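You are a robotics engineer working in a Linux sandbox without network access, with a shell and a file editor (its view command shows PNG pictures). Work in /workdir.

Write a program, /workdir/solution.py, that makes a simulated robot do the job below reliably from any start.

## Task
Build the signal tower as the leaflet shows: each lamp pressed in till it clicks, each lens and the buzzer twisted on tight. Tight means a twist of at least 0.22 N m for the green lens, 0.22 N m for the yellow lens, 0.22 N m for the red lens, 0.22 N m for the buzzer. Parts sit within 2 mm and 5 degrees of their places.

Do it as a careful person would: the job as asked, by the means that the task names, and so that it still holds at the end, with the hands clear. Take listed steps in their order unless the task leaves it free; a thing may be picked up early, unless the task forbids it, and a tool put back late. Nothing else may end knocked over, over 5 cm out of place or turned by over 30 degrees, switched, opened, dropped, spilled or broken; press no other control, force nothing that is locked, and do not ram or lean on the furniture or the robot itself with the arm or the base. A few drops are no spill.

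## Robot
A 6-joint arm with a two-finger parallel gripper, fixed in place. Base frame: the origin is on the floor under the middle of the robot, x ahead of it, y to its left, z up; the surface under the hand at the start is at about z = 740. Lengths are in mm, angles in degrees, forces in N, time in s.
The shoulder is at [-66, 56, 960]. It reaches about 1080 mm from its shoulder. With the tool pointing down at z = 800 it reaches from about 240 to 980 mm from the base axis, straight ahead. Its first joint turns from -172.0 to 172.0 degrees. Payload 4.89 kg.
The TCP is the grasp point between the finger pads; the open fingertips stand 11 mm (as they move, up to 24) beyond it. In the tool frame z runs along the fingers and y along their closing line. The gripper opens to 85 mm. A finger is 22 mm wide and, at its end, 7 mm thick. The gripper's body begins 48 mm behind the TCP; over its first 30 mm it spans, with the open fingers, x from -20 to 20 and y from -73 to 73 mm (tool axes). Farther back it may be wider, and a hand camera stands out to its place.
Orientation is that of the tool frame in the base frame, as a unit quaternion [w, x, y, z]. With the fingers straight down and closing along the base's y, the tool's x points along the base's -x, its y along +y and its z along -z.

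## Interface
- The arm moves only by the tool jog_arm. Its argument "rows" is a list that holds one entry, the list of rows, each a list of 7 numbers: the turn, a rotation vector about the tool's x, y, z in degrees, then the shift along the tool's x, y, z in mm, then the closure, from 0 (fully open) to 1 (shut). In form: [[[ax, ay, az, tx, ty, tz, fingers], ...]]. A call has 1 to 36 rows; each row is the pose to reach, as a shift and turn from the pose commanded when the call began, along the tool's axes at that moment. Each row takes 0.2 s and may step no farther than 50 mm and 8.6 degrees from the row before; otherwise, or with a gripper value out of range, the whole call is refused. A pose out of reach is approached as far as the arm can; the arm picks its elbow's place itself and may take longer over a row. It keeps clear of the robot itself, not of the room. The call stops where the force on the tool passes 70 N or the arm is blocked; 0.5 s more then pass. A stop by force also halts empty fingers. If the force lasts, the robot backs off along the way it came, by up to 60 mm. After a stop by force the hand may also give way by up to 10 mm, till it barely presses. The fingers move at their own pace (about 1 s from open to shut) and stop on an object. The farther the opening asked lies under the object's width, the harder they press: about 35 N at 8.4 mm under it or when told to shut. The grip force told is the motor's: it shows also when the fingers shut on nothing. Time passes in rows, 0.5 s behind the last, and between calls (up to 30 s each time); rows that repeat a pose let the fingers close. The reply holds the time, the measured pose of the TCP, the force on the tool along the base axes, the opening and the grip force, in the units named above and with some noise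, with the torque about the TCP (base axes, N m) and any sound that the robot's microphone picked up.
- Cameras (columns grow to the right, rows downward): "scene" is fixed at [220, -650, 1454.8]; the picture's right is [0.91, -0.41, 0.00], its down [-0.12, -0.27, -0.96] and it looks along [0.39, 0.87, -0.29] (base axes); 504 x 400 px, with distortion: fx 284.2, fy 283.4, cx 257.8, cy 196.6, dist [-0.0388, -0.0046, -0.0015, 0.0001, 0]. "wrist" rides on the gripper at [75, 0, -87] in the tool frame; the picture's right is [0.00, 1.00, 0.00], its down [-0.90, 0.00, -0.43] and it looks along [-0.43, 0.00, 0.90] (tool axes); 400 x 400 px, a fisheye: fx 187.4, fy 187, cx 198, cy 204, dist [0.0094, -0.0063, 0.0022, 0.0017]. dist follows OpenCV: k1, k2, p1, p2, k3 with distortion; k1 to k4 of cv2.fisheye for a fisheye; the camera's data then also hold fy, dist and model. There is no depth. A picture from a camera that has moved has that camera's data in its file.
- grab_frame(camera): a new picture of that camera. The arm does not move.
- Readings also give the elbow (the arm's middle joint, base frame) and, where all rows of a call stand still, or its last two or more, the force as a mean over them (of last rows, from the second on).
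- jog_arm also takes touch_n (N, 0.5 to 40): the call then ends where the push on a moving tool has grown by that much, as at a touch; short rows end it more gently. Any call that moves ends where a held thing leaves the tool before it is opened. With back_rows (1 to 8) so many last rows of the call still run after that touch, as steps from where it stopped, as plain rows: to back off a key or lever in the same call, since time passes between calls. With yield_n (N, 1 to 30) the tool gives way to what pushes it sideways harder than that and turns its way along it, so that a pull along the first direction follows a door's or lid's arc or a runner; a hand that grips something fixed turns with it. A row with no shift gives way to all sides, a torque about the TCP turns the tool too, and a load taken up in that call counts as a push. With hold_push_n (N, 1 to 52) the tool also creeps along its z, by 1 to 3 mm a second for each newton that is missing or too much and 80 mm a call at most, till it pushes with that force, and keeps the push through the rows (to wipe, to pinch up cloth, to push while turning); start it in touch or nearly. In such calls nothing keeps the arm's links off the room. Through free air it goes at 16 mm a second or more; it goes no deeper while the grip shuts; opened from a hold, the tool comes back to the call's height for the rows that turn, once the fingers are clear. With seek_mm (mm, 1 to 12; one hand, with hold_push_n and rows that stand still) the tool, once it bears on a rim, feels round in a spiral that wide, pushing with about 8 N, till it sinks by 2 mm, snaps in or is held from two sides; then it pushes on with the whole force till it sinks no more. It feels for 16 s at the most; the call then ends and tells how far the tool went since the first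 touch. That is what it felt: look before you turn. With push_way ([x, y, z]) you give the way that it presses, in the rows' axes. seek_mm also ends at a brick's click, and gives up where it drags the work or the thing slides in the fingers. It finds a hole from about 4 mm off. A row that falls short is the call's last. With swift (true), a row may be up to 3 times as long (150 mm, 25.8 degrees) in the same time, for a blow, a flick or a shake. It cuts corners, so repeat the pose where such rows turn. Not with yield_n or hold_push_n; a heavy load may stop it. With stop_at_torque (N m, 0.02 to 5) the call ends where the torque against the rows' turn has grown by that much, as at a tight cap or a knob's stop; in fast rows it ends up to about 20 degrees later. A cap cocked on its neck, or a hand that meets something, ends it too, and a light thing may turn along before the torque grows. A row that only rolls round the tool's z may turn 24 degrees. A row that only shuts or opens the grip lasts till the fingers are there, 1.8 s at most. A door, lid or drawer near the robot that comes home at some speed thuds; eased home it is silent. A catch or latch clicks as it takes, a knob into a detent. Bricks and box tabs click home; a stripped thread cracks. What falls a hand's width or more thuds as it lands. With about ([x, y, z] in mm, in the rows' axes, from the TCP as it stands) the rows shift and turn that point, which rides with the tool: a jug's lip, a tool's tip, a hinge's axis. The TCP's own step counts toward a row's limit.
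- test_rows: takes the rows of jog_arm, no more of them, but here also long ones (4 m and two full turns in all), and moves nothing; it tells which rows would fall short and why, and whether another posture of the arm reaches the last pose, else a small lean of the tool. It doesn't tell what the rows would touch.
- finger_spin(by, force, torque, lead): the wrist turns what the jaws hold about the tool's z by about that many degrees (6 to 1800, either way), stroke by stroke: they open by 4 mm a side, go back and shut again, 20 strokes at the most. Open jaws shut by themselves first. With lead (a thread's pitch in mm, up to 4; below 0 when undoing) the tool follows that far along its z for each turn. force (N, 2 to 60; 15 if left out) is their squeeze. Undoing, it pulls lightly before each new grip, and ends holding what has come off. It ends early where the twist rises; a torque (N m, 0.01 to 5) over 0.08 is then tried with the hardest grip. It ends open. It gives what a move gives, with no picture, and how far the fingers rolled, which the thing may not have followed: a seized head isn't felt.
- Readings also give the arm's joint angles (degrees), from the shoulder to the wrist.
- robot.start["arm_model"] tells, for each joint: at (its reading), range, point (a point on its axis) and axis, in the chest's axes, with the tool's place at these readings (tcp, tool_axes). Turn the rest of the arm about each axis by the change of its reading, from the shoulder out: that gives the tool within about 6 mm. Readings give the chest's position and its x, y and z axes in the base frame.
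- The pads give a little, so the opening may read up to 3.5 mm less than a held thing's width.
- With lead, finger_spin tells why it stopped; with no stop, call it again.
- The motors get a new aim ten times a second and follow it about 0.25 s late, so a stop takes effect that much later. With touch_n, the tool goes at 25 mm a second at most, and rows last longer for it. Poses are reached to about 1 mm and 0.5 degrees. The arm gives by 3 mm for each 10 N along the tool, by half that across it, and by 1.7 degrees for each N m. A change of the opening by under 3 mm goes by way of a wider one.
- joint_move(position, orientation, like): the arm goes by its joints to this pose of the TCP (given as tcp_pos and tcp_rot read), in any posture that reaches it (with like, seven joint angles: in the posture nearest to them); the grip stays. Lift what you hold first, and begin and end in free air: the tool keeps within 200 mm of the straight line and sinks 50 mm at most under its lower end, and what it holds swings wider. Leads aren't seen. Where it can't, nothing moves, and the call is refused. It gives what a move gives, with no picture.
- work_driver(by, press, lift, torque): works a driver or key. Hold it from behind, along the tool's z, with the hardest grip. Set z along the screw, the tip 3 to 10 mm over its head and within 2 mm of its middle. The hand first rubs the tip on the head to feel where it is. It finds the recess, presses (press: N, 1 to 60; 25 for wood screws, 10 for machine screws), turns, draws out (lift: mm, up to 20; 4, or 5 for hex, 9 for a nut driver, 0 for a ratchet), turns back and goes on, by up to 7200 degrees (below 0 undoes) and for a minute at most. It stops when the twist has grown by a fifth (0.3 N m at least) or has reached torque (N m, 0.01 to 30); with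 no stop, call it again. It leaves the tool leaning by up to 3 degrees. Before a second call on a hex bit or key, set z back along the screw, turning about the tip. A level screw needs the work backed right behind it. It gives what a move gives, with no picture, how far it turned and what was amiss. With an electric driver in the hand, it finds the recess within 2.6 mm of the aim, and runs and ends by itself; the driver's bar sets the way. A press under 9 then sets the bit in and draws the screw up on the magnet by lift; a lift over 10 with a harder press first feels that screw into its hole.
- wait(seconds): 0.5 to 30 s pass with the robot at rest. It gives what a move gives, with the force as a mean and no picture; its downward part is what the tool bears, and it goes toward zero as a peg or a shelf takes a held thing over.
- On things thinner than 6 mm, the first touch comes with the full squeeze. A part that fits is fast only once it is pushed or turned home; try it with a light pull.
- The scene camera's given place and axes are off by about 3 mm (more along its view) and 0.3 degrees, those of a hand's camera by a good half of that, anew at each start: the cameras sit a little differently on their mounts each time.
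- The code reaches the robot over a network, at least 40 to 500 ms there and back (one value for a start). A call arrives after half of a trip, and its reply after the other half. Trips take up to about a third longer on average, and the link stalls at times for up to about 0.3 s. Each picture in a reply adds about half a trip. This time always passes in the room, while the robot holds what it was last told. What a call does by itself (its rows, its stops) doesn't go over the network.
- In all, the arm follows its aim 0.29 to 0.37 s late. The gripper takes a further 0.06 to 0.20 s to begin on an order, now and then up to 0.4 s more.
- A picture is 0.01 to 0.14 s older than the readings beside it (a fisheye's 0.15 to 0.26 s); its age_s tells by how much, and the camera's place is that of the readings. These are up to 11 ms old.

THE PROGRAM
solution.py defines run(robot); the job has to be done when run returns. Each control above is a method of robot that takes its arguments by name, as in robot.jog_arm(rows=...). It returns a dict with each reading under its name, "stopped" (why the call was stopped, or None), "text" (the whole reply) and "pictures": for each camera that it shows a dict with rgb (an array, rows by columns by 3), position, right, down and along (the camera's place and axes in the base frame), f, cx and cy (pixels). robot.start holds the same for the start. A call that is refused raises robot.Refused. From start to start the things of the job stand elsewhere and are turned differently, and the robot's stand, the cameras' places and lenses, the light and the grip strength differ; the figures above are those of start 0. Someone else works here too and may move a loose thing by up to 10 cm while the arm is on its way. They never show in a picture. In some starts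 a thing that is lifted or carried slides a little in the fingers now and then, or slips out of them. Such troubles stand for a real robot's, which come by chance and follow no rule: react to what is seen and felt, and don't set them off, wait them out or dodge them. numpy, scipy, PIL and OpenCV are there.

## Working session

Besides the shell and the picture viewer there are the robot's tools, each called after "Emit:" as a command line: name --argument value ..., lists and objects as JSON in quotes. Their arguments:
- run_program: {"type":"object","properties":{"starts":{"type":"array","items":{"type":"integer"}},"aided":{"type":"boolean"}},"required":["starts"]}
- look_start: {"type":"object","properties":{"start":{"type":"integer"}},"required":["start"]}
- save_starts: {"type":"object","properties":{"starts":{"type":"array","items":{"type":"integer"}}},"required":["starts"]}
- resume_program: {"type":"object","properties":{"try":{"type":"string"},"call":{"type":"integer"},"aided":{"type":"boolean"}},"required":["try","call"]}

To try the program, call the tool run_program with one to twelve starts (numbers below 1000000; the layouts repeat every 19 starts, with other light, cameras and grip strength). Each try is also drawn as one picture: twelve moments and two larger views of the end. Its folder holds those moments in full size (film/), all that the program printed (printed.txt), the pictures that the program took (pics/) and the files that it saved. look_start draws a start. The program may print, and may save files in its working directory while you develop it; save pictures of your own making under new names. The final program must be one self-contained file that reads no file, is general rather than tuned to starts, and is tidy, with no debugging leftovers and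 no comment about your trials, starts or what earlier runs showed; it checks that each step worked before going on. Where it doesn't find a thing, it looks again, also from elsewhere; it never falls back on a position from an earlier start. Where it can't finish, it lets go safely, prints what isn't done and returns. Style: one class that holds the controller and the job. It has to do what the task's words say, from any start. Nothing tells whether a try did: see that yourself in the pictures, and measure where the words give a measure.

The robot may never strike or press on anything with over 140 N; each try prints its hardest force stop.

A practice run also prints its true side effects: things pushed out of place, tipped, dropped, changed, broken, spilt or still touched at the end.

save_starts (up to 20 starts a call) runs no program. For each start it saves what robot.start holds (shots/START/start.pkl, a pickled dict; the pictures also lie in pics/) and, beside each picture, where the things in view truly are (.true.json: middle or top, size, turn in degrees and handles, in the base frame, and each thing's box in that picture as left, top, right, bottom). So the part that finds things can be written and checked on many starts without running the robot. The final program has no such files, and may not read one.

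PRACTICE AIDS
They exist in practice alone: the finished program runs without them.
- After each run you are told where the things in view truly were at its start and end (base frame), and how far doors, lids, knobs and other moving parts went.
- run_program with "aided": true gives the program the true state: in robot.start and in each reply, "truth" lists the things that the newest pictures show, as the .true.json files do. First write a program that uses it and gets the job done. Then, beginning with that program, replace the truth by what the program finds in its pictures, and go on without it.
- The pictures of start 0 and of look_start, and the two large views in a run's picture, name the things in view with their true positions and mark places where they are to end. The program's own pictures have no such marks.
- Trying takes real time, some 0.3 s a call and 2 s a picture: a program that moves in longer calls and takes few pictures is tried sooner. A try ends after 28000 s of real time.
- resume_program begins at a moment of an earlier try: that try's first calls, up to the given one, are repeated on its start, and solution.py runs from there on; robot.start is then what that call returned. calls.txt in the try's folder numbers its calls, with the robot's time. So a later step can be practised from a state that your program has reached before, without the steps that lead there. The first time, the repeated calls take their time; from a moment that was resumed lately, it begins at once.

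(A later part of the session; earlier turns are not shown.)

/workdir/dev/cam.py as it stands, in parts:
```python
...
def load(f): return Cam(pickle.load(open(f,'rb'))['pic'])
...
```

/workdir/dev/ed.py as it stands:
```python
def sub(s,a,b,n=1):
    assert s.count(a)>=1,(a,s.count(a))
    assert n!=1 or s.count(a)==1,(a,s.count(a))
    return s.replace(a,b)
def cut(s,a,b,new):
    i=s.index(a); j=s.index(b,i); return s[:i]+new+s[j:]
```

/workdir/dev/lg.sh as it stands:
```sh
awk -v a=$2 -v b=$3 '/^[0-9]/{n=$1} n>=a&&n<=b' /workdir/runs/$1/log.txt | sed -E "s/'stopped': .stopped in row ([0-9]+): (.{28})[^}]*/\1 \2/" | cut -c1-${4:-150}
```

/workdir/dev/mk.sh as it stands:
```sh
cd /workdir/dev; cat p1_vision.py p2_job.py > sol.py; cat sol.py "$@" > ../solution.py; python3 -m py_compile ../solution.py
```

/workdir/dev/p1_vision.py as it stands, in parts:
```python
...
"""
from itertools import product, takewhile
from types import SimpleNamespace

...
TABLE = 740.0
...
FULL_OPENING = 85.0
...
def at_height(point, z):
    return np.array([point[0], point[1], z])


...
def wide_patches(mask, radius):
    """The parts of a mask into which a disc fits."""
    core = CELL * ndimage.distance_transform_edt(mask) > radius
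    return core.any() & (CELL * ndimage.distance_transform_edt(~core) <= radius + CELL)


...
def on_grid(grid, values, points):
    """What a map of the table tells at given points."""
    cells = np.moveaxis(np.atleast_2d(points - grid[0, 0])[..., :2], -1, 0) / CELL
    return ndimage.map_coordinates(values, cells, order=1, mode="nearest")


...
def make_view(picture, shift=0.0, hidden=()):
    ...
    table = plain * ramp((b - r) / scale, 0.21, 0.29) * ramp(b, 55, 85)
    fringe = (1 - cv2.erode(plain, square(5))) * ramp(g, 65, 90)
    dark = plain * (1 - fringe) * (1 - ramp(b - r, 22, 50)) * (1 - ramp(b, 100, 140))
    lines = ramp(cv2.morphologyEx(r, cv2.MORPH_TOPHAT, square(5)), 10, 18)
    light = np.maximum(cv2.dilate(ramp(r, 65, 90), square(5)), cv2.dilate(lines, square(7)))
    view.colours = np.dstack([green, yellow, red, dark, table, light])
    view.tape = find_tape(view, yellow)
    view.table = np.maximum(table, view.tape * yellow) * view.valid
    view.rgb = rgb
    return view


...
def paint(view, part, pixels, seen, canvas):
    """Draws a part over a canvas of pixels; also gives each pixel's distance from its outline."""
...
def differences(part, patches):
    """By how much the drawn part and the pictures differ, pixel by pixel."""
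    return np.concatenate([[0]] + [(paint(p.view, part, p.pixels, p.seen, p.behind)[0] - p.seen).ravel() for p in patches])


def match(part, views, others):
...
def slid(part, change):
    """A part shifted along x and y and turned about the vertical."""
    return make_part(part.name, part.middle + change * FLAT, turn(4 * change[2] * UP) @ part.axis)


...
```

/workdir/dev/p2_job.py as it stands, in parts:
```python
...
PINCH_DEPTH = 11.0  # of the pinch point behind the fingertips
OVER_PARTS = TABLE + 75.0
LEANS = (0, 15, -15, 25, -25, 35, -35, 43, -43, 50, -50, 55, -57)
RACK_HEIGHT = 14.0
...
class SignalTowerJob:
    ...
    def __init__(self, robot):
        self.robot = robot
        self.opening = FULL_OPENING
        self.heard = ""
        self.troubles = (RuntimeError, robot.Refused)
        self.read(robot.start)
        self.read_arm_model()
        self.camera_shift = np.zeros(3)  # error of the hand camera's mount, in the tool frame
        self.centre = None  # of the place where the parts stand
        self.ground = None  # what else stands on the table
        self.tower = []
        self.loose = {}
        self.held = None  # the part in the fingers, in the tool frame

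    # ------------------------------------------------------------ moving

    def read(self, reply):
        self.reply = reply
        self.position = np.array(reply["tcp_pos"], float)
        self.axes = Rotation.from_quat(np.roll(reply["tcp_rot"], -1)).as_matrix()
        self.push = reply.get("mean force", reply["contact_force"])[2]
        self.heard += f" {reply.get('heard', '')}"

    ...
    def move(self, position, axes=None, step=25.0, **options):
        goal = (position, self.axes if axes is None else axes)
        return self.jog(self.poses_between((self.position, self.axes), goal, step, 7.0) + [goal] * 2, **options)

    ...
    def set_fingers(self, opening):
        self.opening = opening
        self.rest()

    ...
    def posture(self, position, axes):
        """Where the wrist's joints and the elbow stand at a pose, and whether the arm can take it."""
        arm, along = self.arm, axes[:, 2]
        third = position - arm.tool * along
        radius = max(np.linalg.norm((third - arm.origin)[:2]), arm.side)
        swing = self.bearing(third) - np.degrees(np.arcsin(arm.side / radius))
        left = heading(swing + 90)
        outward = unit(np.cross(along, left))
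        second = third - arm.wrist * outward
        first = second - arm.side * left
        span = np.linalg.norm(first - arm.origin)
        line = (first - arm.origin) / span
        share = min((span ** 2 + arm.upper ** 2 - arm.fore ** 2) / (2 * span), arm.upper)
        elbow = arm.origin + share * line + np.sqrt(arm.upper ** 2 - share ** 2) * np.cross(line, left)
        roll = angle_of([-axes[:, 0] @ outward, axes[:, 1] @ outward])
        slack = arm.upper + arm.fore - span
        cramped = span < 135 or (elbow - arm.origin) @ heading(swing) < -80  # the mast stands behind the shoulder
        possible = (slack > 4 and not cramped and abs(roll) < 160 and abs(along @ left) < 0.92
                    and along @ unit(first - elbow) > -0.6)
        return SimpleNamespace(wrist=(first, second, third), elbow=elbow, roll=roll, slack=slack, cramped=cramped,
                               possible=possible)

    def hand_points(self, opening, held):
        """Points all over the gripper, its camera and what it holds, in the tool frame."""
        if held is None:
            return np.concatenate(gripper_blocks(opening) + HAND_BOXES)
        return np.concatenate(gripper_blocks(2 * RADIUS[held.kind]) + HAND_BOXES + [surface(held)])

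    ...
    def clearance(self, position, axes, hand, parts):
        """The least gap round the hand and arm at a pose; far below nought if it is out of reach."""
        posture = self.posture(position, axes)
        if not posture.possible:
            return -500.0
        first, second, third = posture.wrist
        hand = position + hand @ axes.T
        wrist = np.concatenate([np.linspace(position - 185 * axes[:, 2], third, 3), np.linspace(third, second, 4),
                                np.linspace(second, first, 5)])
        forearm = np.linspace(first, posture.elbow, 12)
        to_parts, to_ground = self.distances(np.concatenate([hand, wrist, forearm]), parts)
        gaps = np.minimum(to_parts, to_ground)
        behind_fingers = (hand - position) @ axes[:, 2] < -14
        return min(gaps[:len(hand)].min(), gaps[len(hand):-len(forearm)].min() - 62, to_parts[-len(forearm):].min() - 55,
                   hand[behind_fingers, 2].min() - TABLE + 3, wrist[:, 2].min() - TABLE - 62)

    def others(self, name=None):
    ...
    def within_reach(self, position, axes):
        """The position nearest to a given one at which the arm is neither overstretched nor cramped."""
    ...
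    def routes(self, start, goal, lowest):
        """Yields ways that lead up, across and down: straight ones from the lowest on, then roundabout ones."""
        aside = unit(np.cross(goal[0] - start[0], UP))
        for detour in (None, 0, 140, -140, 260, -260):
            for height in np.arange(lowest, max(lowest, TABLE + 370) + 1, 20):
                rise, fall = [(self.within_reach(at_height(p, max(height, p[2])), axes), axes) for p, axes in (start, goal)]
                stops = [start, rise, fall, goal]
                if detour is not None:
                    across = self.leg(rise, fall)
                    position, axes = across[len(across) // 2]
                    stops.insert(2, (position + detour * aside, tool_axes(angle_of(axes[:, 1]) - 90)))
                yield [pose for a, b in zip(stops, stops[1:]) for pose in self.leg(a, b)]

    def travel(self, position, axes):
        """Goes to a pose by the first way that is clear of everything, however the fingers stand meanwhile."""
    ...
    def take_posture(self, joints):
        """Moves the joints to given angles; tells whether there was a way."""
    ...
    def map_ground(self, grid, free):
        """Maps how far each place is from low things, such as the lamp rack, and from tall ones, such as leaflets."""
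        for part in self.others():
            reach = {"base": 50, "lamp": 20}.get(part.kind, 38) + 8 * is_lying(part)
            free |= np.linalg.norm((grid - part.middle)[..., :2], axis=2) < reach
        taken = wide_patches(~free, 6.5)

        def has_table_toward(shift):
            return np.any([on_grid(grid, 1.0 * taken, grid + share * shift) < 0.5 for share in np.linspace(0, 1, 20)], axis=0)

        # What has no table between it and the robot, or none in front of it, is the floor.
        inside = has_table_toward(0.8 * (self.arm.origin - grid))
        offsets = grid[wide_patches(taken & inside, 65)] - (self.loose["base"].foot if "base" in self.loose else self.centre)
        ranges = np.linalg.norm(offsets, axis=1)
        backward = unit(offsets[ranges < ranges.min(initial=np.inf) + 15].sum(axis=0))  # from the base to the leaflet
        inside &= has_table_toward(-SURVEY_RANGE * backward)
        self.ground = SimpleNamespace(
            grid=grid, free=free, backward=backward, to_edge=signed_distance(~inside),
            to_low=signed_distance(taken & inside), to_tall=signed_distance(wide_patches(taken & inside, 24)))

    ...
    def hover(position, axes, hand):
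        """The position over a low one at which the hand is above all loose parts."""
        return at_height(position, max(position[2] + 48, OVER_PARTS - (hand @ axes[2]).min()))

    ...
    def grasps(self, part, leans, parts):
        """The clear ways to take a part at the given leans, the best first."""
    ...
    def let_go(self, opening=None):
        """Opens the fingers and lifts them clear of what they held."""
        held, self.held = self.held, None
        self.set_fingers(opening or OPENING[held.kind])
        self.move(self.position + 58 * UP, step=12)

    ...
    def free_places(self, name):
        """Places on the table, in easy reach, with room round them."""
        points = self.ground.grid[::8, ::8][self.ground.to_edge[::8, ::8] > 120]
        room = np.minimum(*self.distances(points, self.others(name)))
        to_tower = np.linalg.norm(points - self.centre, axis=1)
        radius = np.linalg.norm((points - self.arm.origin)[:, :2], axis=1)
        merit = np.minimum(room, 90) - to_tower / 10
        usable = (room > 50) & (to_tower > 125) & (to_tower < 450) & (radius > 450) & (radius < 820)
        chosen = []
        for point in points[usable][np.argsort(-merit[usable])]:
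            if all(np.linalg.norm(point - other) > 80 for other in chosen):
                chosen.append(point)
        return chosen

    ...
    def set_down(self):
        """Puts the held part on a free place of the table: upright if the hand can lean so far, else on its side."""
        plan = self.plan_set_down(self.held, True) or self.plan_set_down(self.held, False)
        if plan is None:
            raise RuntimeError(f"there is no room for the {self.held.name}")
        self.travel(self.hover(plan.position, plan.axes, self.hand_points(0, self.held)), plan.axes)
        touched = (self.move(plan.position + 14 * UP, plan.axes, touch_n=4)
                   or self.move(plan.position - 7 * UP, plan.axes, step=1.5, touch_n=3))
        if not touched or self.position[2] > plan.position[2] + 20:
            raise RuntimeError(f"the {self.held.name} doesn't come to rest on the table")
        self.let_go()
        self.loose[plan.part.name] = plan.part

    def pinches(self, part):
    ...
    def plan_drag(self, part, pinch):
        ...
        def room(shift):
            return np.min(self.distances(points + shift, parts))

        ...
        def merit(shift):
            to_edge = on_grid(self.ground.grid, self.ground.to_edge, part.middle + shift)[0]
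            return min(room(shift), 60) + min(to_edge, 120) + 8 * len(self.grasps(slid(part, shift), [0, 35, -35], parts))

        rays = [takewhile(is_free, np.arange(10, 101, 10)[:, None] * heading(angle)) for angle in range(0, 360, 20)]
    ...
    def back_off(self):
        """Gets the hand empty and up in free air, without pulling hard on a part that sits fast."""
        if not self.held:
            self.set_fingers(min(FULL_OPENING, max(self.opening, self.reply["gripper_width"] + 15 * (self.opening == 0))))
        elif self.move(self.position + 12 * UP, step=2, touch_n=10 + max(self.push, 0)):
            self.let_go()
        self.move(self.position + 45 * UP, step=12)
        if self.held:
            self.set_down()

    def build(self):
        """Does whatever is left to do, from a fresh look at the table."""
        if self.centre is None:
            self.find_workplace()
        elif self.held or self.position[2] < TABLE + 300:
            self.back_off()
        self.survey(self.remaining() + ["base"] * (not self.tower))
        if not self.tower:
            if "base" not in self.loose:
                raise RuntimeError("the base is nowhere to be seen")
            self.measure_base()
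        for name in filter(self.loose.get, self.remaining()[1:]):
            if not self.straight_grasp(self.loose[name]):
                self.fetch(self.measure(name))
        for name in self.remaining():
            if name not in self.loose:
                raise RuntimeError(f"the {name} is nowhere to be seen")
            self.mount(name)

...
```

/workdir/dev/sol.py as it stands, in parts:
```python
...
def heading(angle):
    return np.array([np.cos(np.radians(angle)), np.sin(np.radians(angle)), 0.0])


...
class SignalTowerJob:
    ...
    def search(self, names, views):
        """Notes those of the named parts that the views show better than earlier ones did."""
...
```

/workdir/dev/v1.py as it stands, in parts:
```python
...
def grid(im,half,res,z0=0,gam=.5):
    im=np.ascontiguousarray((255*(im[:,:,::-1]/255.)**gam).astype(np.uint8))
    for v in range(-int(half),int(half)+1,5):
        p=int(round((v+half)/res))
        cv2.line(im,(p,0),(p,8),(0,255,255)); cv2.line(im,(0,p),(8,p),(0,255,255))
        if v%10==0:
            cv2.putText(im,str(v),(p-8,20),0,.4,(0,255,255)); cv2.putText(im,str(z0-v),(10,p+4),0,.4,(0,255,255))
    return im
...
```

Emit:
run_program --starts '[17,8]' --aided true

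```text
start 17: the program ran to its end; ended at 103 s after 253 calls; force stops 0; side effects: none; picture: runs/026_start17/film.png
truly, at the start (base frame, mm): green lamp middle [631.0, -319.0, 758.0], turned 148.0 degrees; green lens middle [663.0, -246.0, 769.0], turned -171.0 degrees; yellow lamp middle [569.0, -206.0, 758.0], turned -139.0 degrees; yellow lens middle [474.0, -17.0, 769.0], turned -37.0 degrees; red lamp middle [602.0, 100.0, 758.0], turned 49.0 degrees; red lens middle [445.0, 111.0, 769.0], turned -33.0 degrees; buzzer middle [548.0, -291.0, 754.0], turned 177.0 degrees; signal tower leaflet middle [838.0, -199.0, 873.0], turned -91.0 degrees
truly, at the end (base frame, mm): green lamp middle [631.0, -319.0, 758.0], turned 148.0 degrees; green lens middle [663.0, -246.0, 769.0], turned -171.0 degrees; yellow lamp middle [569.0, -206.0, 758.0], turned -139.0 degrees; yellow lens middle [474.0, -17.0, 769.0], turned -37.0 degrees; red lamp middle [602.0, 100.0, 758.0], turned 49.0 degrees; red lens middle [445.0, 111.0, 769.0], turned -33.0 degrees; buzzer middle [548.0, -291.0, 754.0], turned 177.0 degrees

start 8: the program ran to its end; ended at 123 s after 253 calls; force stops 0; side effects: none; picture: runs/026_start8/film.png
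truly, at the start (base frame, mm): green lamp middle [500.0, 493.0, 758.0], turned 10.0 degrees; green lens middle [270.0, 542.0, 769.0], turned -114.0 degrees; yellow lamp middle [186.0, 691.0, 758.0], turned 97.0 degrees; yellow lens middle [345.0, 700.0, 769.0], turned 62.0 degrees; red lamp middle [371.0, 459.0, 758.0], turned 138.0 degrees; red lens middle [350.0, 317.0, 769.0], turned 82.0 degrees; buzzer middle [615.0, 292.0, 754.0], turned -96.0 degrees; dirty element middle [716.0, 214.0, 754.0], turned 135.0 degrees
truly, at the end (base frame, mm): green lamp middle [500.0, 493.0, 758.0], turned 10.0 degrees; green lens middle [270.0, 542.0, 769.0], turned -114.0 degrees; yellow lamp middle [186.0, 691.0, 758.0], turned 97.0 degrees; yellow lens middle [345.0, 700.0, 769.0], turned 62.0 degrees; red lamp middle [371.0, 459.0, 758.0], turned 138.0 degrees; red lens middle [350.0, 317.0, 769.0], turned 82.0 degrees; buzzer middle [615.0, 292.0, 754.0], turned -96.0 degrees
```

```bash
cd /workdir/dev && cat > /tmp/q.py <<'E'
import pickle,numpy as np,re,collections,cv2
im=np.full((420,900,3),255,np.uint8)
for k,run in enumerate(('026_start17','026_start8')):
    o=pickle.load(open(f'/workdir/runs/{run}/tests.pkl','rb'))
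    print(collections.Counter(re.sub(r'.*\(row \d+: ([^;]*);.*',r'\1',t[3]) for t in o).most_common(6))
    for pos,ax,n,t,w,e in o:
        ok='every' in t; last=bool(re.search(rf'\b{n} \(',t))
        r=np.linalg.norm(w[0][:2])
        cv2.circle(im,(int(k*450+(r-100)*2.5),int(80-2*w[0][2])),3,(0,160,0) if ok or not last else (0,0,255) if 'body' in t else (255,150,0),-1)
    for x in range(100,260,25): cv2.putText(im,str(x),(int(k*450+(x-100)*2.5),410),0,.35,0); cv2.line(im,(int(k*450+(x-100)*2.5),0),(int(k*450+(x-100)*2.5),400),(220,220,220))
    for z in range(0,-160,-50): cv2.putText(im,str(z),(k*450,80-2*z),0,.35,0)
cv2.imwrite('/workdir/view/a.png',im)
E
python3 /tmp/q.py
```

```text
[('every row is in reach', 191), ("the arm would meet the robot's body", 42), ('joint 6 at its end (1 is at the shoulder)', 17)]
[('every row is in reach', 173), ("the arm would meet the robot's body", 63), ('joint 6 at its end (1 is at the shoulder)', 14)]
```

View /workdir/view/a.png

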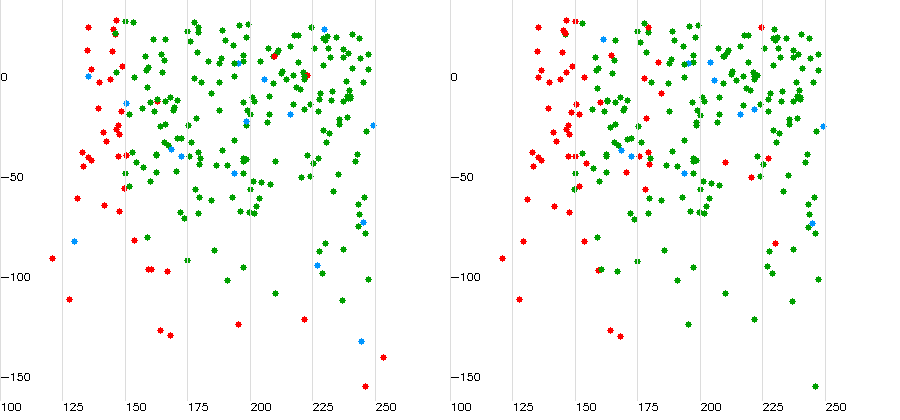

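```bash
cd /workdir/dev && python3 - <<'E'
from ed import *
s=open('p2_job.py').read()
s=sub(s,"""        cramped = span < 135 or (elbow - arm.origin) @ heading(swing) < -80  # the mast stands behind the shoulder
""","""        stand = np.interp(arm.origin[2] - first[2], [-45, -30, 70, 110], [0, 170, 170, 280])  # its radius there
        meets_mast = (elbow - arm.origin) @ heading(swing) < -80
        cramped = span < 135 or np.linalg.norm((first - arm.origin)[:2]) < stand or meets_mast
""")
s=sub(s,"""        self.held = None  # the part in the fingers, in the tool frame
""","""        self.held = None  # the part in the fingers, in the tool frame
        self.failed_places = []  # where it couldn't be set down
""")
s=sub(s,"""            if all(np.linalg.norm(point - other) > 80 for other in chosen):""","""            if all(np.linalg.norm(point - other) > 80 for other in chosen + self.failed_places):""")
s=sub(s,"""        self.travel(self.hover(plan.position, plan.axes, self.hand_points(0, self.held)), plan.axes)
""","""        self.failed_places.append(plan.part.middle)
        self.travel(self.hover(plan.position, plan.axes, self.hand_points(0, self.held)), plan.axes)
""")
s=sub(s,"""        self.let_go()
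        self.loose[plan.part.name] = plan.part
""","""        self.failed_places.clear()
        self.let_go()
        self.loose[plan.part.name] = plan.part
""")
open('p2_job.py','w').write(s)
E
sh mk.sh p3_dev.py; cat rep.py
```

```text
import sys,re,glob,numpy as np
for d in sorted(sum([glob.glob(f'/workdir/runs/{a}*') for a in sys.argv[1:]],[]),key=lambda d:(d.split('_start')[0],int(d.split('_start')[1]))):
    L=open(d+'/log.txt').read().split('\n'); out=[]
    for i,l in enumerate(L):
        m=re.search(r'HELD (.*) true-est \[(.*)\] tilt (\d+) est (\S+)',l)
        if m:
            e=np.array(m[2].split(),float)
            if np.abs(e).max()>1.5 or abs(int(m[3])-float(m[4]))>2.5: out.append(l[:130])
        if 'NOFIT' in l: out.append(L[i-1].split()[0]+l[:130])
        if 'sank' in l or 'since the first' in l: out.append('seek@'+l.split()[0])
    tq=[re.search(r' M (\S+)',L[i-1])[1] for i,l in enumerate(L) if i and ' twist_by<' in L[i-1] and ' twist_by<' not in l]
    ms=[float(re.search(r' m (\S+)',l)[1]) for l in L if l.startswith('  FIT')]; ss=[float(re.search(r' m (\S+)',l)[1]) for l in L if l.startswith('  SURVEY')]
    g=[float(m[1]) for l in L for m in [re.search(r' w \S+ (\S+)',l)] if m]
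    print(d.split('/')[-1],'tq',*tq,'grip',max(g),'minfit',min(ms,default=0),'minsurvey',min(ss,default=0))
    for o in out[:12]: print('    ',o)
```

Emit:
run_program --starts '[0,1,2,4,5,6,8,15]' --aided true

```text
start 0: the program ran to its end; ended at 453 s after 237 calls; force stops 0; side effects: none; picture: runs/027_start0/film.png
truly, at the start (base frame, mm): green lamp middle [470.0, 698.0, 758.0], turned 17.0 degrees; green lens middle [316.0, 723.0, 769.0], turned -56.0 degrees; yellow lamp middle [223.0, 730.0, 758.0], turned 48.0 degrees; yellow lens middle [466.0, 578.0, 769.0], turned 26.0 degrees; red lamp middle [62.0, 589.0, 758.0], turned 120.0 degrees; red lens middle [295.0, 532.0, 769.0], turned 154.0 degrees; buzzer middle [459.0, 450.0, 754.0], turned -50.0 degrees
truly, at the end (base frame, mm): green lens middle [365.0, 678.0, 844.0], turned -38.0 degrees; yellow lens middle [365.0, 678.0, 892.0], turned 26.0 degrees; red lens middle [365.0, 678.0, 941.0], turned 129.0 degrees; buzzer middle [365.0, 678.0, 974.0], turned -57.0 degrees; signal tower leaflet middle [297.0, 883.0, 873.0], turned -3.0 degrees
Setback: the green lens isn't where it should be.
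  @ 40
Setback: the yellow lens has slid in the fingers.
  @ 113
Setback: the yellow lens left the fingers.
  @ 118
The signal tower is built.
cpu 28

start 1: the program ran to its end; ended at 428 s after 211 calls; force stops 0; side effects: none; picture: runs/027_start1/film.png
truly, at the start (base frame, mm): green lamp middle [431.0, 742.0, 758.0], turned -123.0 degrees; green lens middle [680.0, 449.0, 769.0], turned 108.0 degrees; yellow lamp middle [794.0, 631.0, 758.0], turned -102.0 degrees; yellow lens middle [688.0, 801.0, 769.0], turned 95.0 degrees; red lamp middle [480.0, 534.0, 758.0], turned -30.0 degrees; red lens middle [768.0, 513.0, 769.0], turned 49.0 degrees; buzzer middle [587.0, 504.0, 754.0], turned 98.0 degrees
truly, at the end (base frame, mm): green lens middle [678.0, 535.0, 844.0], turned 78.0 degrees; yellow lens middle [678.0, 535.0, 892.0], turned 58.0 degrees; red lens middle [678.0, 535.0, 941.0], turned 40.0 degrees; buzzer middle [678.0, 535.0, 974.0], turned 70.0 degrees; signal tower leaflet middle [937.0, 535.0, 873.0], turned -90.0 degrees
The signal tower is built.
cpu 14

start 2: the program ran to its end; ended at 407 s after 191 calls; force stops 0; side effects: none; picture: runs/027_start2/film.png
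truly, at the start (base frame, mm): green lamp middle [454.0, 428.0, 758.0], turned 39.0 degrees; green lens middle [627.0, 289.0, 769.0], turned 161.0 degrees; yellow lamp middle [603.0, 211.0, 758.0], turned -106.0 degrees; yellow lens middle [630.0, 474.0, 769.0], turned 76.0 degrees; red lamp middle [630.0, 645.0, 758.0], turned -157.0 degrees; red lens middle [507.0, 352.0, 769.0], turned 179.0 degrees; buzzer middle [517.0, 435.0, 754.0], turned 6.0 degrees; dirty element middle [558.0, -55.0, 754.0], turned 90.0 degrees; baffle nut middle [618.0, -175.0, 831.0], turned -90.0 degrees; filter bowl middle [618.0, -175.0, 826.0], turned -90.0 degrees; signal tower leaflet middle [811.0, 457.0, 873.0], turned -95.0 degrees
truly, at the end (base frame, mm): green lens middle [628.0, 385.0, 844.0], turned 124.0 degrees; yellow lens middle [628.0, 385.0, 892.0], turned 46.0 degrees; red lens middle [628.0, 385.0, 941.0], turned 150.0 degrees; buzzer middle [628.0, 385.0, 974.0], turned -29.0 degrees; signal tower leaflet middle [811.0, 457.0, 873.0], turned -95.0 degrees
The signal tower is built.
cpu 14

start 4: the program ran to its end; ended at 439 s after 226 calls; force stops 0; side effects: none; picture: runs/027_start4/film.png
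truly, at the start (base frame, mm): green lamp middle [517.0, 474.0, 758.0], turned -34.0 degrees; green lens middle [634.0, 270.0, 769.0], turned -3.0 degrees; yellow lamp middle [708.0, 562.0, 758.0], turned 69.0 degrees; yellow lens middle [372.0, 665.0, 769.0], turned -172.0 degrees; red lamp middle [653.0, 735.0, 758.0], turned 70.0 degrees; red lens middle [592.0, 419.0, 769.0], turned 9.0 degrees; buzzer middle [658.0, 642.0, 754.0], turned 156.0 degrees
truly, at the end (base frame, mm): green lens middle [628.0, 535.0, 844.0], turned -10.0 degrees; yellow lens middle [628.0, 535.0, 892.0], turned 141.0 degrees; red lens middle [628.0, 535.0, 941.0], turned -11.0 degrees; buzzer middle [628.0, 535.0, 974.0], turned 128.0 degrees; signal tower leaflet middle [851.0, 481.0, 873.0], turned -90.0 degrees
The signal tower is built.
cpu 19

start 5: the program ran to its end; ended at 449 s after 228 calls; force stops 0; side effects: none; picture: runs/027_start5/film.png
truly, at the start (base frame, mm): green lamp middle [666.0, 477.0, 758.0], turned 168.0 degrees; green lens middle [691.0, 305.0, 769.0], turned -170.0 degrees; yellow lamp middle [520.0, 639.0, 758.0], turned -178.0 degrees; yellow lens middle [583.0, 761.0, 769.0], turned -85.0 degrees; red lamp middle [788.0, 627.0, 758.0], turned 46.0 degrees; red lens middle [751.0, 459.0, 769.0], turned 106.0 degrees; buzzer middle [527.0, 526.0, 754.0], turned 151.0 degrees
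truly, at the end (base frame, mm): green lens middle [728.0, 535.0, 844.0], turned 180.0 degrees; yellow lens middle [728.0, 535.0, 892.0], turned -97.0 degrees; red lens middle [728.0, 535.0, 941.0], turned 56.0 degrees; buzzer middle [728.0, 535.0, 974.0], turned 117.0 degrees; signal tower leaflet middle [981.0, 548.0, 873.0], turned -90.0 degrees
The signal tower is built.
cpu 18

start 6: the program ran to its end; ended at 373 s after 193 calls; force stops 0; side effects: none; picture: runs/027_start6/film.png
truly, at the start (base frame, mm): green lamp middle [508.0, 607.0, 758.0], turned -135.0 degrees; green lens middle [615.0, 317.0, 769.0], turned 137.0 degrees; yellow lamp middle [541.0, 423.0, 758.0], turned 146.0 degrees; yellow lens middle [416.0, 574.0, 769.0], turned -58.0 degrees; red lamp middle [508.0, 504.0, 758.0], turned 101.0 degrees; red lens middle [653.0, 577.0, 769.0], turned -168.0 degrees; buzzer middle [404.0, 322.0, 754.0], turned -8.0 degrees
truly, at the end (base frame, mm): green lens middle [628.0, 435.0, 844.0], turned 120.0 degrees; yellow lens middle [628.0, 435.0, 892.0], turned -105.0 degrees; red lens middle [628.0, 435.0, 941.0], turned 161.0 degrees; buzzer middle [628.0, 435.0, 974.0], turned -38.0 degrees; signal tower leaflet middle [820.0, 554.0, 873.0], turned -87.0 degrees
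The signal tower is built.
cpu 13

start 8: the program ran to its end; ended at 433 s after 189 calls; force stops 0; side effects: none; picture: runs/027_start8/film.png
truly, at the start (base frame, mm): green lamp middle [500.0, 493.0, 758.0], turned 10.0 degrees; green lens middle [270.0, 542.0, 769.0], turned -114.0 degrees; yellow lamp middle [186.0, 691.0, 758.0], turned 97.0 degrees; yellow lens middle [345.0, 700.0, 769.0], turned 62.0 degrees; red lamp middle [371.0, 459.0, 758.0], turned 138.0 degrees; red lens middle [350.0, 317.0, 769.0], turned 82.0 degrees; buzzer middle [615.0, 292.0, 754.0], turned -96.0 degrees; dirty element middle [716.0, 214.0, 754.0], turned 135.0 degrees
truly, at the end (base frame, mm): green lens middle [455.0, 575.0, 844.0], turned -153.0 degrees; yellow lens middle [455.0, 575.0, 892.0], turned 25.0 degrees; red lens middle [455.0, 575.0, 941.0], turned 65.0 degrees; buzzer middle [455.0, 575.0, 974.0], turned -93.0 degrees; signal tower leaflet middle [670.0, 632.0, 873.0], turned -41.0 degrees
The signal tower is built.
cpu 14

start 15: the program ran to its end; ended at 401 s after 198 calls; force stops 0; side effects: none; picture: runs/027_start15/film.png
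truly, at the start (base frame, mm): green lamp middle [225.0, -560.0, 758.0], turned -38.0 degrees; green lens middle [315.0, -508.0, 769.0], turned 74.0 degrees; yellow lamp middle [218.0, -788.0, 758.0], turned -2.0 degrees; yellow lens middle [143.0, -555.0, 769.0], turned -7.0 degrees; red lamp middle [523.0, -636.0, 758.0], turned -168.0 degrees; red lens middle [360.0, -728.0, 769.0], turned 144.0 degrees; buzzer middle [140.0, -700.0, 754.0], turned -47.0 degrees; dirty element middle [-205.0, -608.0, 754.0], turned 0.0 degrees
truly, at the end (base frame, mm): green lens middle [235.0, -678.0, 844.0], turned 37.0 degrees; yellow lens middle [235.0, -678.0, 892.0], turned -25.0 degrees; red lens middle [235.0, -678.0, 941.0], turned 111.0 degrees; buzzer middle [235.0, -678.0, 974.0], turned -34.0 degrees; signal tower leaflet middle [235.0, -937.0, 873.0], turned 180.0 degrees
The signal tower is built.
cpu 15
```

```bash
cd /workdir/dev && python3 rep.py 027; sh lg.sh 027_start0 104 140 190
```

```text
027_start0 tq 0.44 0.58 0.49 0.62 grip 35.2 minfit 0.69 minsurvey 0.86
     29 PIC lower_onto<mount HELD green lamp true-est [ 1.6  0.2 -0.3] tilt 0 est 0.4
     39  NOFIT green lens [396.7 813.2 765. ] [-0.63 -0.77  0.  ] d 4.6 m 0.31 [115.8 121.9  -4. ] 0
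     seek@62
     seek@97
     111 PIC lower_onto<mount HELD yellow lens true-est [ 2.   0.3 12.6] tilt 1 est 0.1
     112 PIC check_hold<lower_onto HELD yellow lens true-est [ 2.   0.3 12.6] tilt 1 est 0.1
     116 PIC set_down<back_off HELD yellow lens true-est [1.9 0.1 0.3] tilt 1 est 0.3
     136 PIC lower_onto<mount HELD yellow lens true-est [1.  0.2 3.8] tilt 1 est 0.4
     137 PIC check_hold<lower_onto HELD yellow lens true-est [1.  0.2 3.8] tilt 1 est 0.4
     seek@144
     216 PIC lower_onto<mount HELD buzzer true-est [1.6 0.2 0.2] tilt 0 est 0.2
027_start1 tq 0.59 0.48 0.53 0.49 grip 25.6 minfit 0.85 minsurvey 0.85
     seek@150
027_start2 tq 0.44 0.55 0.43 0.45 grip 44.6 minfit 0.72 minsurvey 0.81
     seek@32
     seek@150
027_start4 tq 0.37 0.48 0.53 0.43 grip 32.6 minfit 0.77 minsurvey 0.82
     seek@210
027_start5 tq 0.49 0.55 0.38 0.35 grip 33.1 minfit 0.78 minsurvey 0.85
     seek@66
     82 PIC lower_onto<mount HELD green lens true-est [-0.8  0.4  5.3] tilt 0 est 0.1
     83 PIC check_hold<lower_onto HELD green lens true-est [-0.8  0.4  5.3] tilt 0 est 0.1
     seek@87
027_start6 tq 0.5 0.5 0.54 0.49 grip 40.6 minfit 0.64 minsurvey 0.82
     seek@79
     seek@97
027_start8 tq 0.43 0.44 0.41 0.46 grip 29.4 minfit 0.79 minsurvey 0.84
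027_start15 tq 0.37 0.54 0.5 0.46 grip 32.2 minfit 0.7 minsurvey 0.81
     seek@108
104 PIC reach_for<pick 
  FIT yellow lens [467.4 578.5 766. ]  d 0.1 m 0.96 [1.4 0.5 0. ] 0
105 t210 reach_for<pick [465.9, 578.3, 782.9] y54.7 l0.1 F [0.1, -0.1, 0.1] M -0.02 w 68.4 0.0 
106 t211 settle<reach_for [467.0, 578.1, 784.0] y54.7 l0.1 F [0.0, 0.3, -0.2] M 0.03 w 68.4 0.0 
107 PIC reach_for<pick 
  FIT yellow lens [467.7 579.1 766. ]  d 0.8 m 0.96 [1.7 1.1 0. ] 0
108 t214 set_fingers<pick [466.9, 578.1, 784.0] y54.7 l0.1 F [0.2, -0.1, 0.1] M 0.0 w 49.5 33.7 
109 t215 pick<take [467.9, 577.7, 832.2] y54.7 l0.1 F [-0.1, 0.2, -0.1] M -0.02 w 49.7 34.6 
110 t219 travel<lower_onto [365.4, 674.5, 963.6] y85.8 l0.2 F [-0.1, 0.4, -0.5] M 0.0 w 49.7 34.3 
111 PIC lower_onto<mount HELD yellow lens true-est [ 2.   0.3 12.6] tilt 1 est 0.1
112 PIC check_hold<lower_onto HELD yellow lens true-est [ 2.   0.3 12.6] tilt 1 est 0.1
113 t223 back_off [365.3, 677.0, 977.6] y85.8 l0.2 F [-0.0, 0.1, -0.5] M 0.03 w 49.7 34.7 
114 t225 back_off [364.9, 678.6, 1022.3] y85.8 l0.2 F [-0.2, 0.0, -0.7] M 0.0 w 49.7 34.4 
  SETDOWN yellow lens
115 t229 travel<set_down [498.1, 665.3, 872.3] y86.8 l0.2 F [0.1, -0.0, -0.6] M -0.01 w 49.7 33.8 
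116 PIC set_down<back_off HELD yellow lens true-est [1.9 0.1 0.3] tilt 1 est 0.3
117 t232 set_down<back_off [499.8, 665.1, 822.0] y86.8 l0.3 F [0.4, -0.1, -0.7] M 0.02 w 0.2 28.3 {3 the held thing left the tool}
118 t234 set_fingers<back_off [499.7, 665.2, 822.3] y86.8 l0.3 F [-0.2, 0.2, 0.6] M 0.04 w 14.8 0.1 
119 t235 back_off [498.8, 665.2, 866.7] y86.8 l0.3 F [0.0, -0.1, 0.4] M 0.0 w 14.8 0.1 
120 t240 travel<view_from [499.4, 641.3, 1074.2] y87.3 l7.8 F [-0.2, -0.2, 0.2] M 0.0 w 85.2 0.0 
121 PIC view_from<survey 
122 t244 travel<view_from [315.8, 563.3, 1104.3] y65.4 l25.1 F [-0.2, -0.1, 0.0] M -0.05 w 85.2 0.1 
123 PIC view_from<survey 
124 t248 travel<view_from [247.5, 756.0, 1075.1] y44.7 l7.8 F [0.0, -0.1, -0.0] M 0.02 w 85.2 0.1 
125 PIC view_from<survey 
  SURVEY yellow lens [508. 669. 766.] [0. 0. 1.] m 0.89 [1.7 0.1 0. ] 0
  SURVEY red lamp [ 63. 588. 764.] [0. 0. 1.] m 0.95 [ 0.7 -0.8  0.5] 0
  SURVEY red lens [296. 532. 766.] [0. 0. 1.] m 0.90 [ 1.1 -0.2  0. ] 0
  SURVEY buzzer [461. 450. 754.] [0. 0. 1.] m 0.96 [ 1.9 -0.4  0. ] 0
126 t259 travel<look_down_on [549.5, 727.7, 844.2] y56.1 l0.1 F [0.3, 0.2, -0.1] M 0.01 w 68.2 0.1 
127 PIC look_down_on<measure 
  FIT yellow lens [506.6 670.1 766. ]  d 0.0 m 0.99 [0.6 1.1 0. ] 0
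128 t262 travel<reach_for [506.7, 671.2, 833.7] y56.1 l0.1 F [-0.2, -0.5, -0.2] M -0.02 w 68.2 0.1 
129 PIC reach_for<pick 
  FIT yellow lens [506.3 670.3 766. ]  d 0.5 m 0.96 [0.3 1.3 0. ] 0
130 t265 reach_for<pick [506.4, 671.5, 780.2] y56.6 l0.1 F [0.3, 0.3, -0.4] M -0.01 w 68.2 0.0 
131 t267 settle<reach_for [507.1, 670.0, 784.2] y56.6 l0.1 F [-0.0, 0.1, 0.2] M -0.02 w 68.2 0.0 
132 PIC reach_for<pick 
  FIT yellow lens [506.8 670.8 766. ]  d 0.8 m 0.97 [0.8 1.8 0. ] 0
133 t269 set_fingers<pick [507.1, 670.0, 784.4] y56.6 l0.1 F [0.1, 0.1, 0.2] M 0.0 w 49.5 33.9 
134 t271 pick<take [505.2, 668.9, 832.1] y56.6 l0.1 F [-0.0, 0.4, -0.2] M 0.01 w 49.5 34.4 
135 t274 travel<lower_onto [369.4, 681.3, 968.2] y85.4 l0.4 F [-0.1, 0.1, -0.3] M -0.02 w 50.2 34.1 
136 PIC lower_onto<mount HELD yellow lens true-est [1.  0.2 3.8] tilt 1 est 0.4
137 PIC check_hold<lower_onto HELD yellow lens true-est [1.  0.2 3.8] tilt 1 est 0.4
138 t278 lower_onto<mount [366.7, 677.4, 925.5] y85.9 l0.3 F [-0.0, 0.1, -0.8] M 0.0 w 50.2 33.7 
139 t279 settle<lower_onto [365.7, 678.0, 925.4] y85.9 l0.3 F [0.3, 0.2, -0.7] M -0.01 w 50.2 34.4 
140 t280 settle<lower_onto [364.9, 678.3, 925.0] y85.9 l0.3 F [-0.1, -0.3, -0.8] M 0.01 w 50.2 34.1 
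```

```bash
cd /workdir/dev && python3 - <<'E'
from ed import *
s=open('p1_vision.py').read()
s=sub(s,"    view.rgb = rgb\n","")
s=sub(s,"from itertools import product, takewhile\n","from contextlib import suppress\nfrom itertools import product, takewhile\n")
open('p1_vision.py','w').write(s)
s=open('p2_job.py').read()
s=sub(s,"""        try:
            self.back_off()
        except self.troubles:
            if self.held:
                self.move(at_height(self.position, TABLE), step=3, touch_n=3)
                self.let_go()
""","""        with suppress(*self.troubles):
            self.back_off()
        with suppress(*self.troubles):
            if self.held:
                self.move(at_height(self.position, TABLE), step=3, touch_n=3)
                self.let_go()
""")
open('p2_job.py','w').write(s)
E
sh mk.sh; cat > unused.py <<'E'
import ast,collections,re
src=open('/workdir/solution.py').read(); t=ast.parse(src)
names=collections.Counter(re.findall(r'\w+',src))
d=[n.name for n in ast.walk(t) if isinstance(n,(ast.FunctionDef,ast.ClassDef))]+[x.id for n in ast.walk(t) if isinstance(n,ast.Assign) for y in n.targets for x in ast.walk(y) if isinstance(x,ast.Name)]+[a.name for n in ast.walk(t) if isinstance(n,ast.ImportFrom) for a in n.names]
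print('unused',[n for n in set(d) if names[n]<2])
print('long',[(i+1,len(l)) for i,l in enumerate(src.split('\n')) if len(l)>120])
E
python3 unused.py
python3 - <<'E'
import json,glob,cv2,numpy as np
ims=[]
for s in range(19):
    fs=glob.glob(f'/workdir/shots/{s}/pics/*scene.true.json')
    t=json.load(open(fs[0])); t=t if isinstance(t,list) else t.get('things',t)
    l=[x for x in t if 'signal tower leaflet' in str(x.get('name'))]
    print(s,bool(l),end='; ')
print(t[0])
E
```

```text
unused ['__init__']
long [(353, 123), (632, 121), (661, 124), (713, 122), (787, 126), (791, 125), (1051, 122), (1158, 122)]
0 False; 1 False; 2 True; 3 False; 4 False; 5 False; 6 False; 7 False; 8 False; 9 False; 10 False; 11 False; 12 False; 13 False; 14 False; 15 False; 16 False; 17 True; 18 False; {'name': 'green lamp', 'centre': [635.0, 331.0, 758.0], 'size': [18.0, 18.0, 37.0], 'yaw': 115.0, 'tilt': 0, 'foot_top_z': [740.0, 777.0], 'box': [208, 214, 213, 224]}
```

```bash
cd /workdir/dev && python3 - <<'E'
from ed import *
s=open('p1_vision.py').read()
s=sub(s,"""    return np.concatenate([[0]] + [(paint(p.view, part, p.pixels, p.seen, p.behind)[0] - p.seen).ravel() for p in patches])
""","""    return np.concatenate([[0]] + [(paint(p.view, part, p.pixels, p.seen, p.behind)[0] - p.seen).ravel()
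                                   for p in patches])
""")
open('p1_vision.py','w').write(s)
s=open('p2_job.py').read()
s=sub(s,"""        return min(gaps[:len(hand)].min(), gaps[len(hand):-len(forearm)].min() - 62, to_parts[-len(forearm):].min() - 55,
                   hand[behind_fingers, 2].min() - TABLE + 3, wrist[:, 2].min() - TABLE - 62)
""","""        return min(gaps[:len(hand)].min(), hand[behind_fingers, 2].min() - TABLE + 3,
                   gaps[len(hand):-len(forearm)].min() - WRIST_RADIUS, wrist[:, 2].min() - TABLE - WRIST_RADIUS,
                   to_parts[-len(forearm):].min() - FOREARM_RADIUS)
""")
s=sub(s,"OVER_PARTS = TABLE + 75.0\n","WRIST_RADIUS = 62.0\nFOREARM_RADIUS = 55.0\nOVER_PARTS = TABLE + 75.0\n")
s=sub(s,"""                rise, fall = [(self.within_reach(at_height(p, max(height, p[2])), axes), axes) for p, axes in (start, goal)]
""","""                rise, fall = [(self.within_reach(at_height(position, max(height, position[2])), axes), axes)
                              for position, axes in (start, goal)]
""")
s=sub(s,"""            return np.any([on_grid(grid, 1.0 * taken, grid + share * shift) < 0.5 for share in np.linspace(0, 1, 20)], axis=0)
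""","""            return np.any([on_grid(grid, 1.0 * taken, grid + share * shift) < 0.5
                           for share in np.linspace(0, 1, 20)], axis=0)
""")
s=sub(s,"""        offsets = grid[wide_patches(taken & inside, 65)] - (self.loose["base"].foot if "base" in self.loose else self.centre)
""","""        base = self.loose["base"].foot if "base" in self.loose else self.centre
        offsets = grid[wide_patches(taken & inside, 65)] - base
""")
s=sub(s,"""            return min(room(shift), 60) + min(to_edge, 120) + 8 * len(self.grasps(slid(part, shift), [0, 35, -35], parts))
""","""            grasps = self.grasps(slid(part, shift), [0, 35, -35], parts)
            return min(room(shift), 60) + min(to_edge, 120) + 8 * len(grasps)
""")
s=sub(s,"""            self.set_fingers(min(FULL_OPENING, max(self.opening, self.reply["gripper_width"] + 15 * (self.opening == 0))))
""","""            loosened = self.reply["gripper_width"] + (15 if self.opening == 0 else 0)
            self.set_fingers(np.clip(loosened, self.opening, FULL_OPENING))
""")
open('p2_job.py','w').write(s)
E
sh mk.sh; python3 unused.py
python3 - <<'E'
import glob,cv2,numpy as np,pickle
ims=[]
for s in range(19):
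    d=[x for p in ('027','020','019') for x in glob.glob(f'/workdir/runs/{p}_start{s}')][0]
    fs=[f for f in sorted(glob.glob(d+'/x_*.pkl'))[:6] if 'survey' in pickle.load(open(f,'rb'))['who']]
    im=np.array(pickle.load(open(fs[1],'rb'))['pic']['rgb'])[20:200,70:330].copy()
    cv2.putText(im,str(s),(3,175),0,.5,(255,255,255)); ims.append(im)
ims.append(np.zeros_like(ims[0]))
cv2.imwrite('/workdir/view/a.png',np.vstack([np.hstack(ims[i:i+5]) for i in range(0,20,5)])[...,::-1])
E
```

```text
unused ['__init__']
long [(718, 122)]
```

View /workdir/view/a.png

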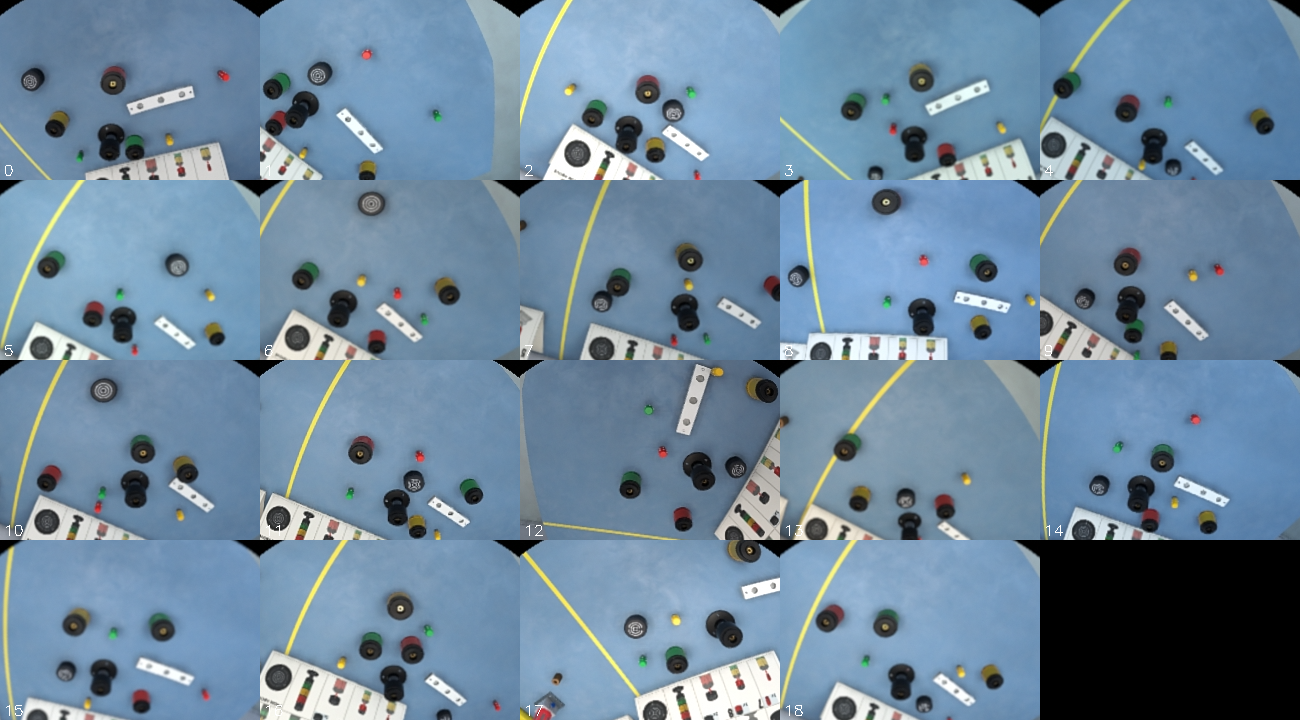

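```bash
cd /workdir/dev && sed -n 716,719p ../solution.py && python3 - <<'E'
import glob,cv2,numpy as np,pickle
ims=[]
for s in range(19):
    d=[x for p in ('027','020','019') for x in glob.glob(f'/workdir/runs/{p}_start{s}')][0]
    fs=[f for f in sorted(glob.glob(d+'/x_*.pkl'))[:6] if 'survey' in pickle.load(open(f,'rb'))['who']]
    im=np.array(pickle.load(open(fs[1],'rb'))['pic']['rgb'])
    im=(im[80:240,140:400] if s==12 else im[135:295,110:370] if s in (0,17) else im[135:295,10:270])[::-1,::-1].copy()
    cv2.putText(im,str(s),(3,155),0,.5,(255,0,255)); ims.append(im)
ims.append(np.zeros_like(ims[0]))
cv2.imwrite('/workdir/view/a.png',np.vstack([np.hstack(ims[i:i+5]) for i in range(0,20,5)])[...,::-1])
E
```

```text
        if joints[1] < -40:  # an arm that leans back gets over the mast only when stretched
            for shoulder, wrist, roll in ((-70, 0, joints[6]), (0, 60, joints[6] / 2)):
                any(self.take_posture([joints[0], shoulder, 0, elbow, wrist, 90, roll]) for elbow in (60, 50, 70, 40, 25))
        for swing in (joints[0], np.clip(bearing - 15, -165, 165)):
```

View /workdir/view/a.png

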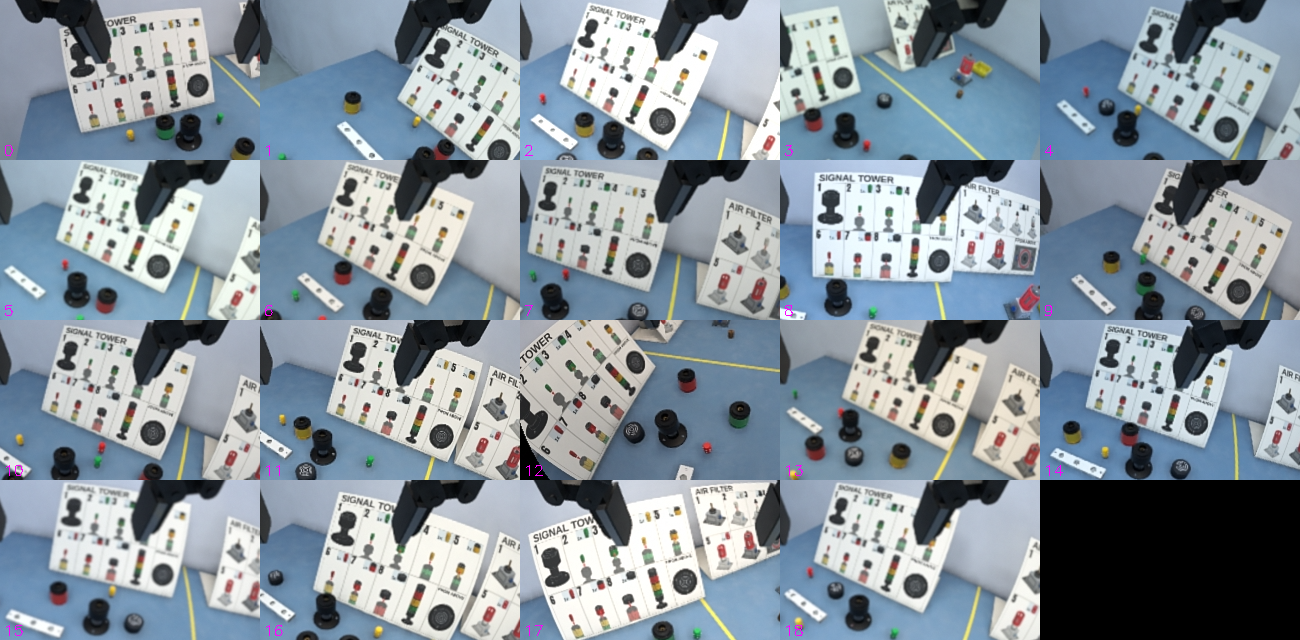

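```bash
cd /workdir/dev && python3 - <<'E'
from ed import *
s=open('p2_job.py').read()
s=sub(s,"""                any(self.take_posture([joints[0], shoulder, 0, elbow, wrist, 90, roll]) for elbow in (60, 50, 70, 40, 25))
""","""                for elbow in (60, 50, 70, 40, 25):
                    if self.take_posture([joints[0], shoulder, 0, elbow, wrist, 90, roll]):
                        break
""")
open('p2_job.py','w').write(s)
E
sh mk.sh; python3 unused.py; grep -nE "truth|pickle|open\(|DevJob" ../solution.py; cp ../solution.py final_v1.py; wc -l ../solution.py
```

```text
unused ['__init__']
long []
1217 ../solution.py
```

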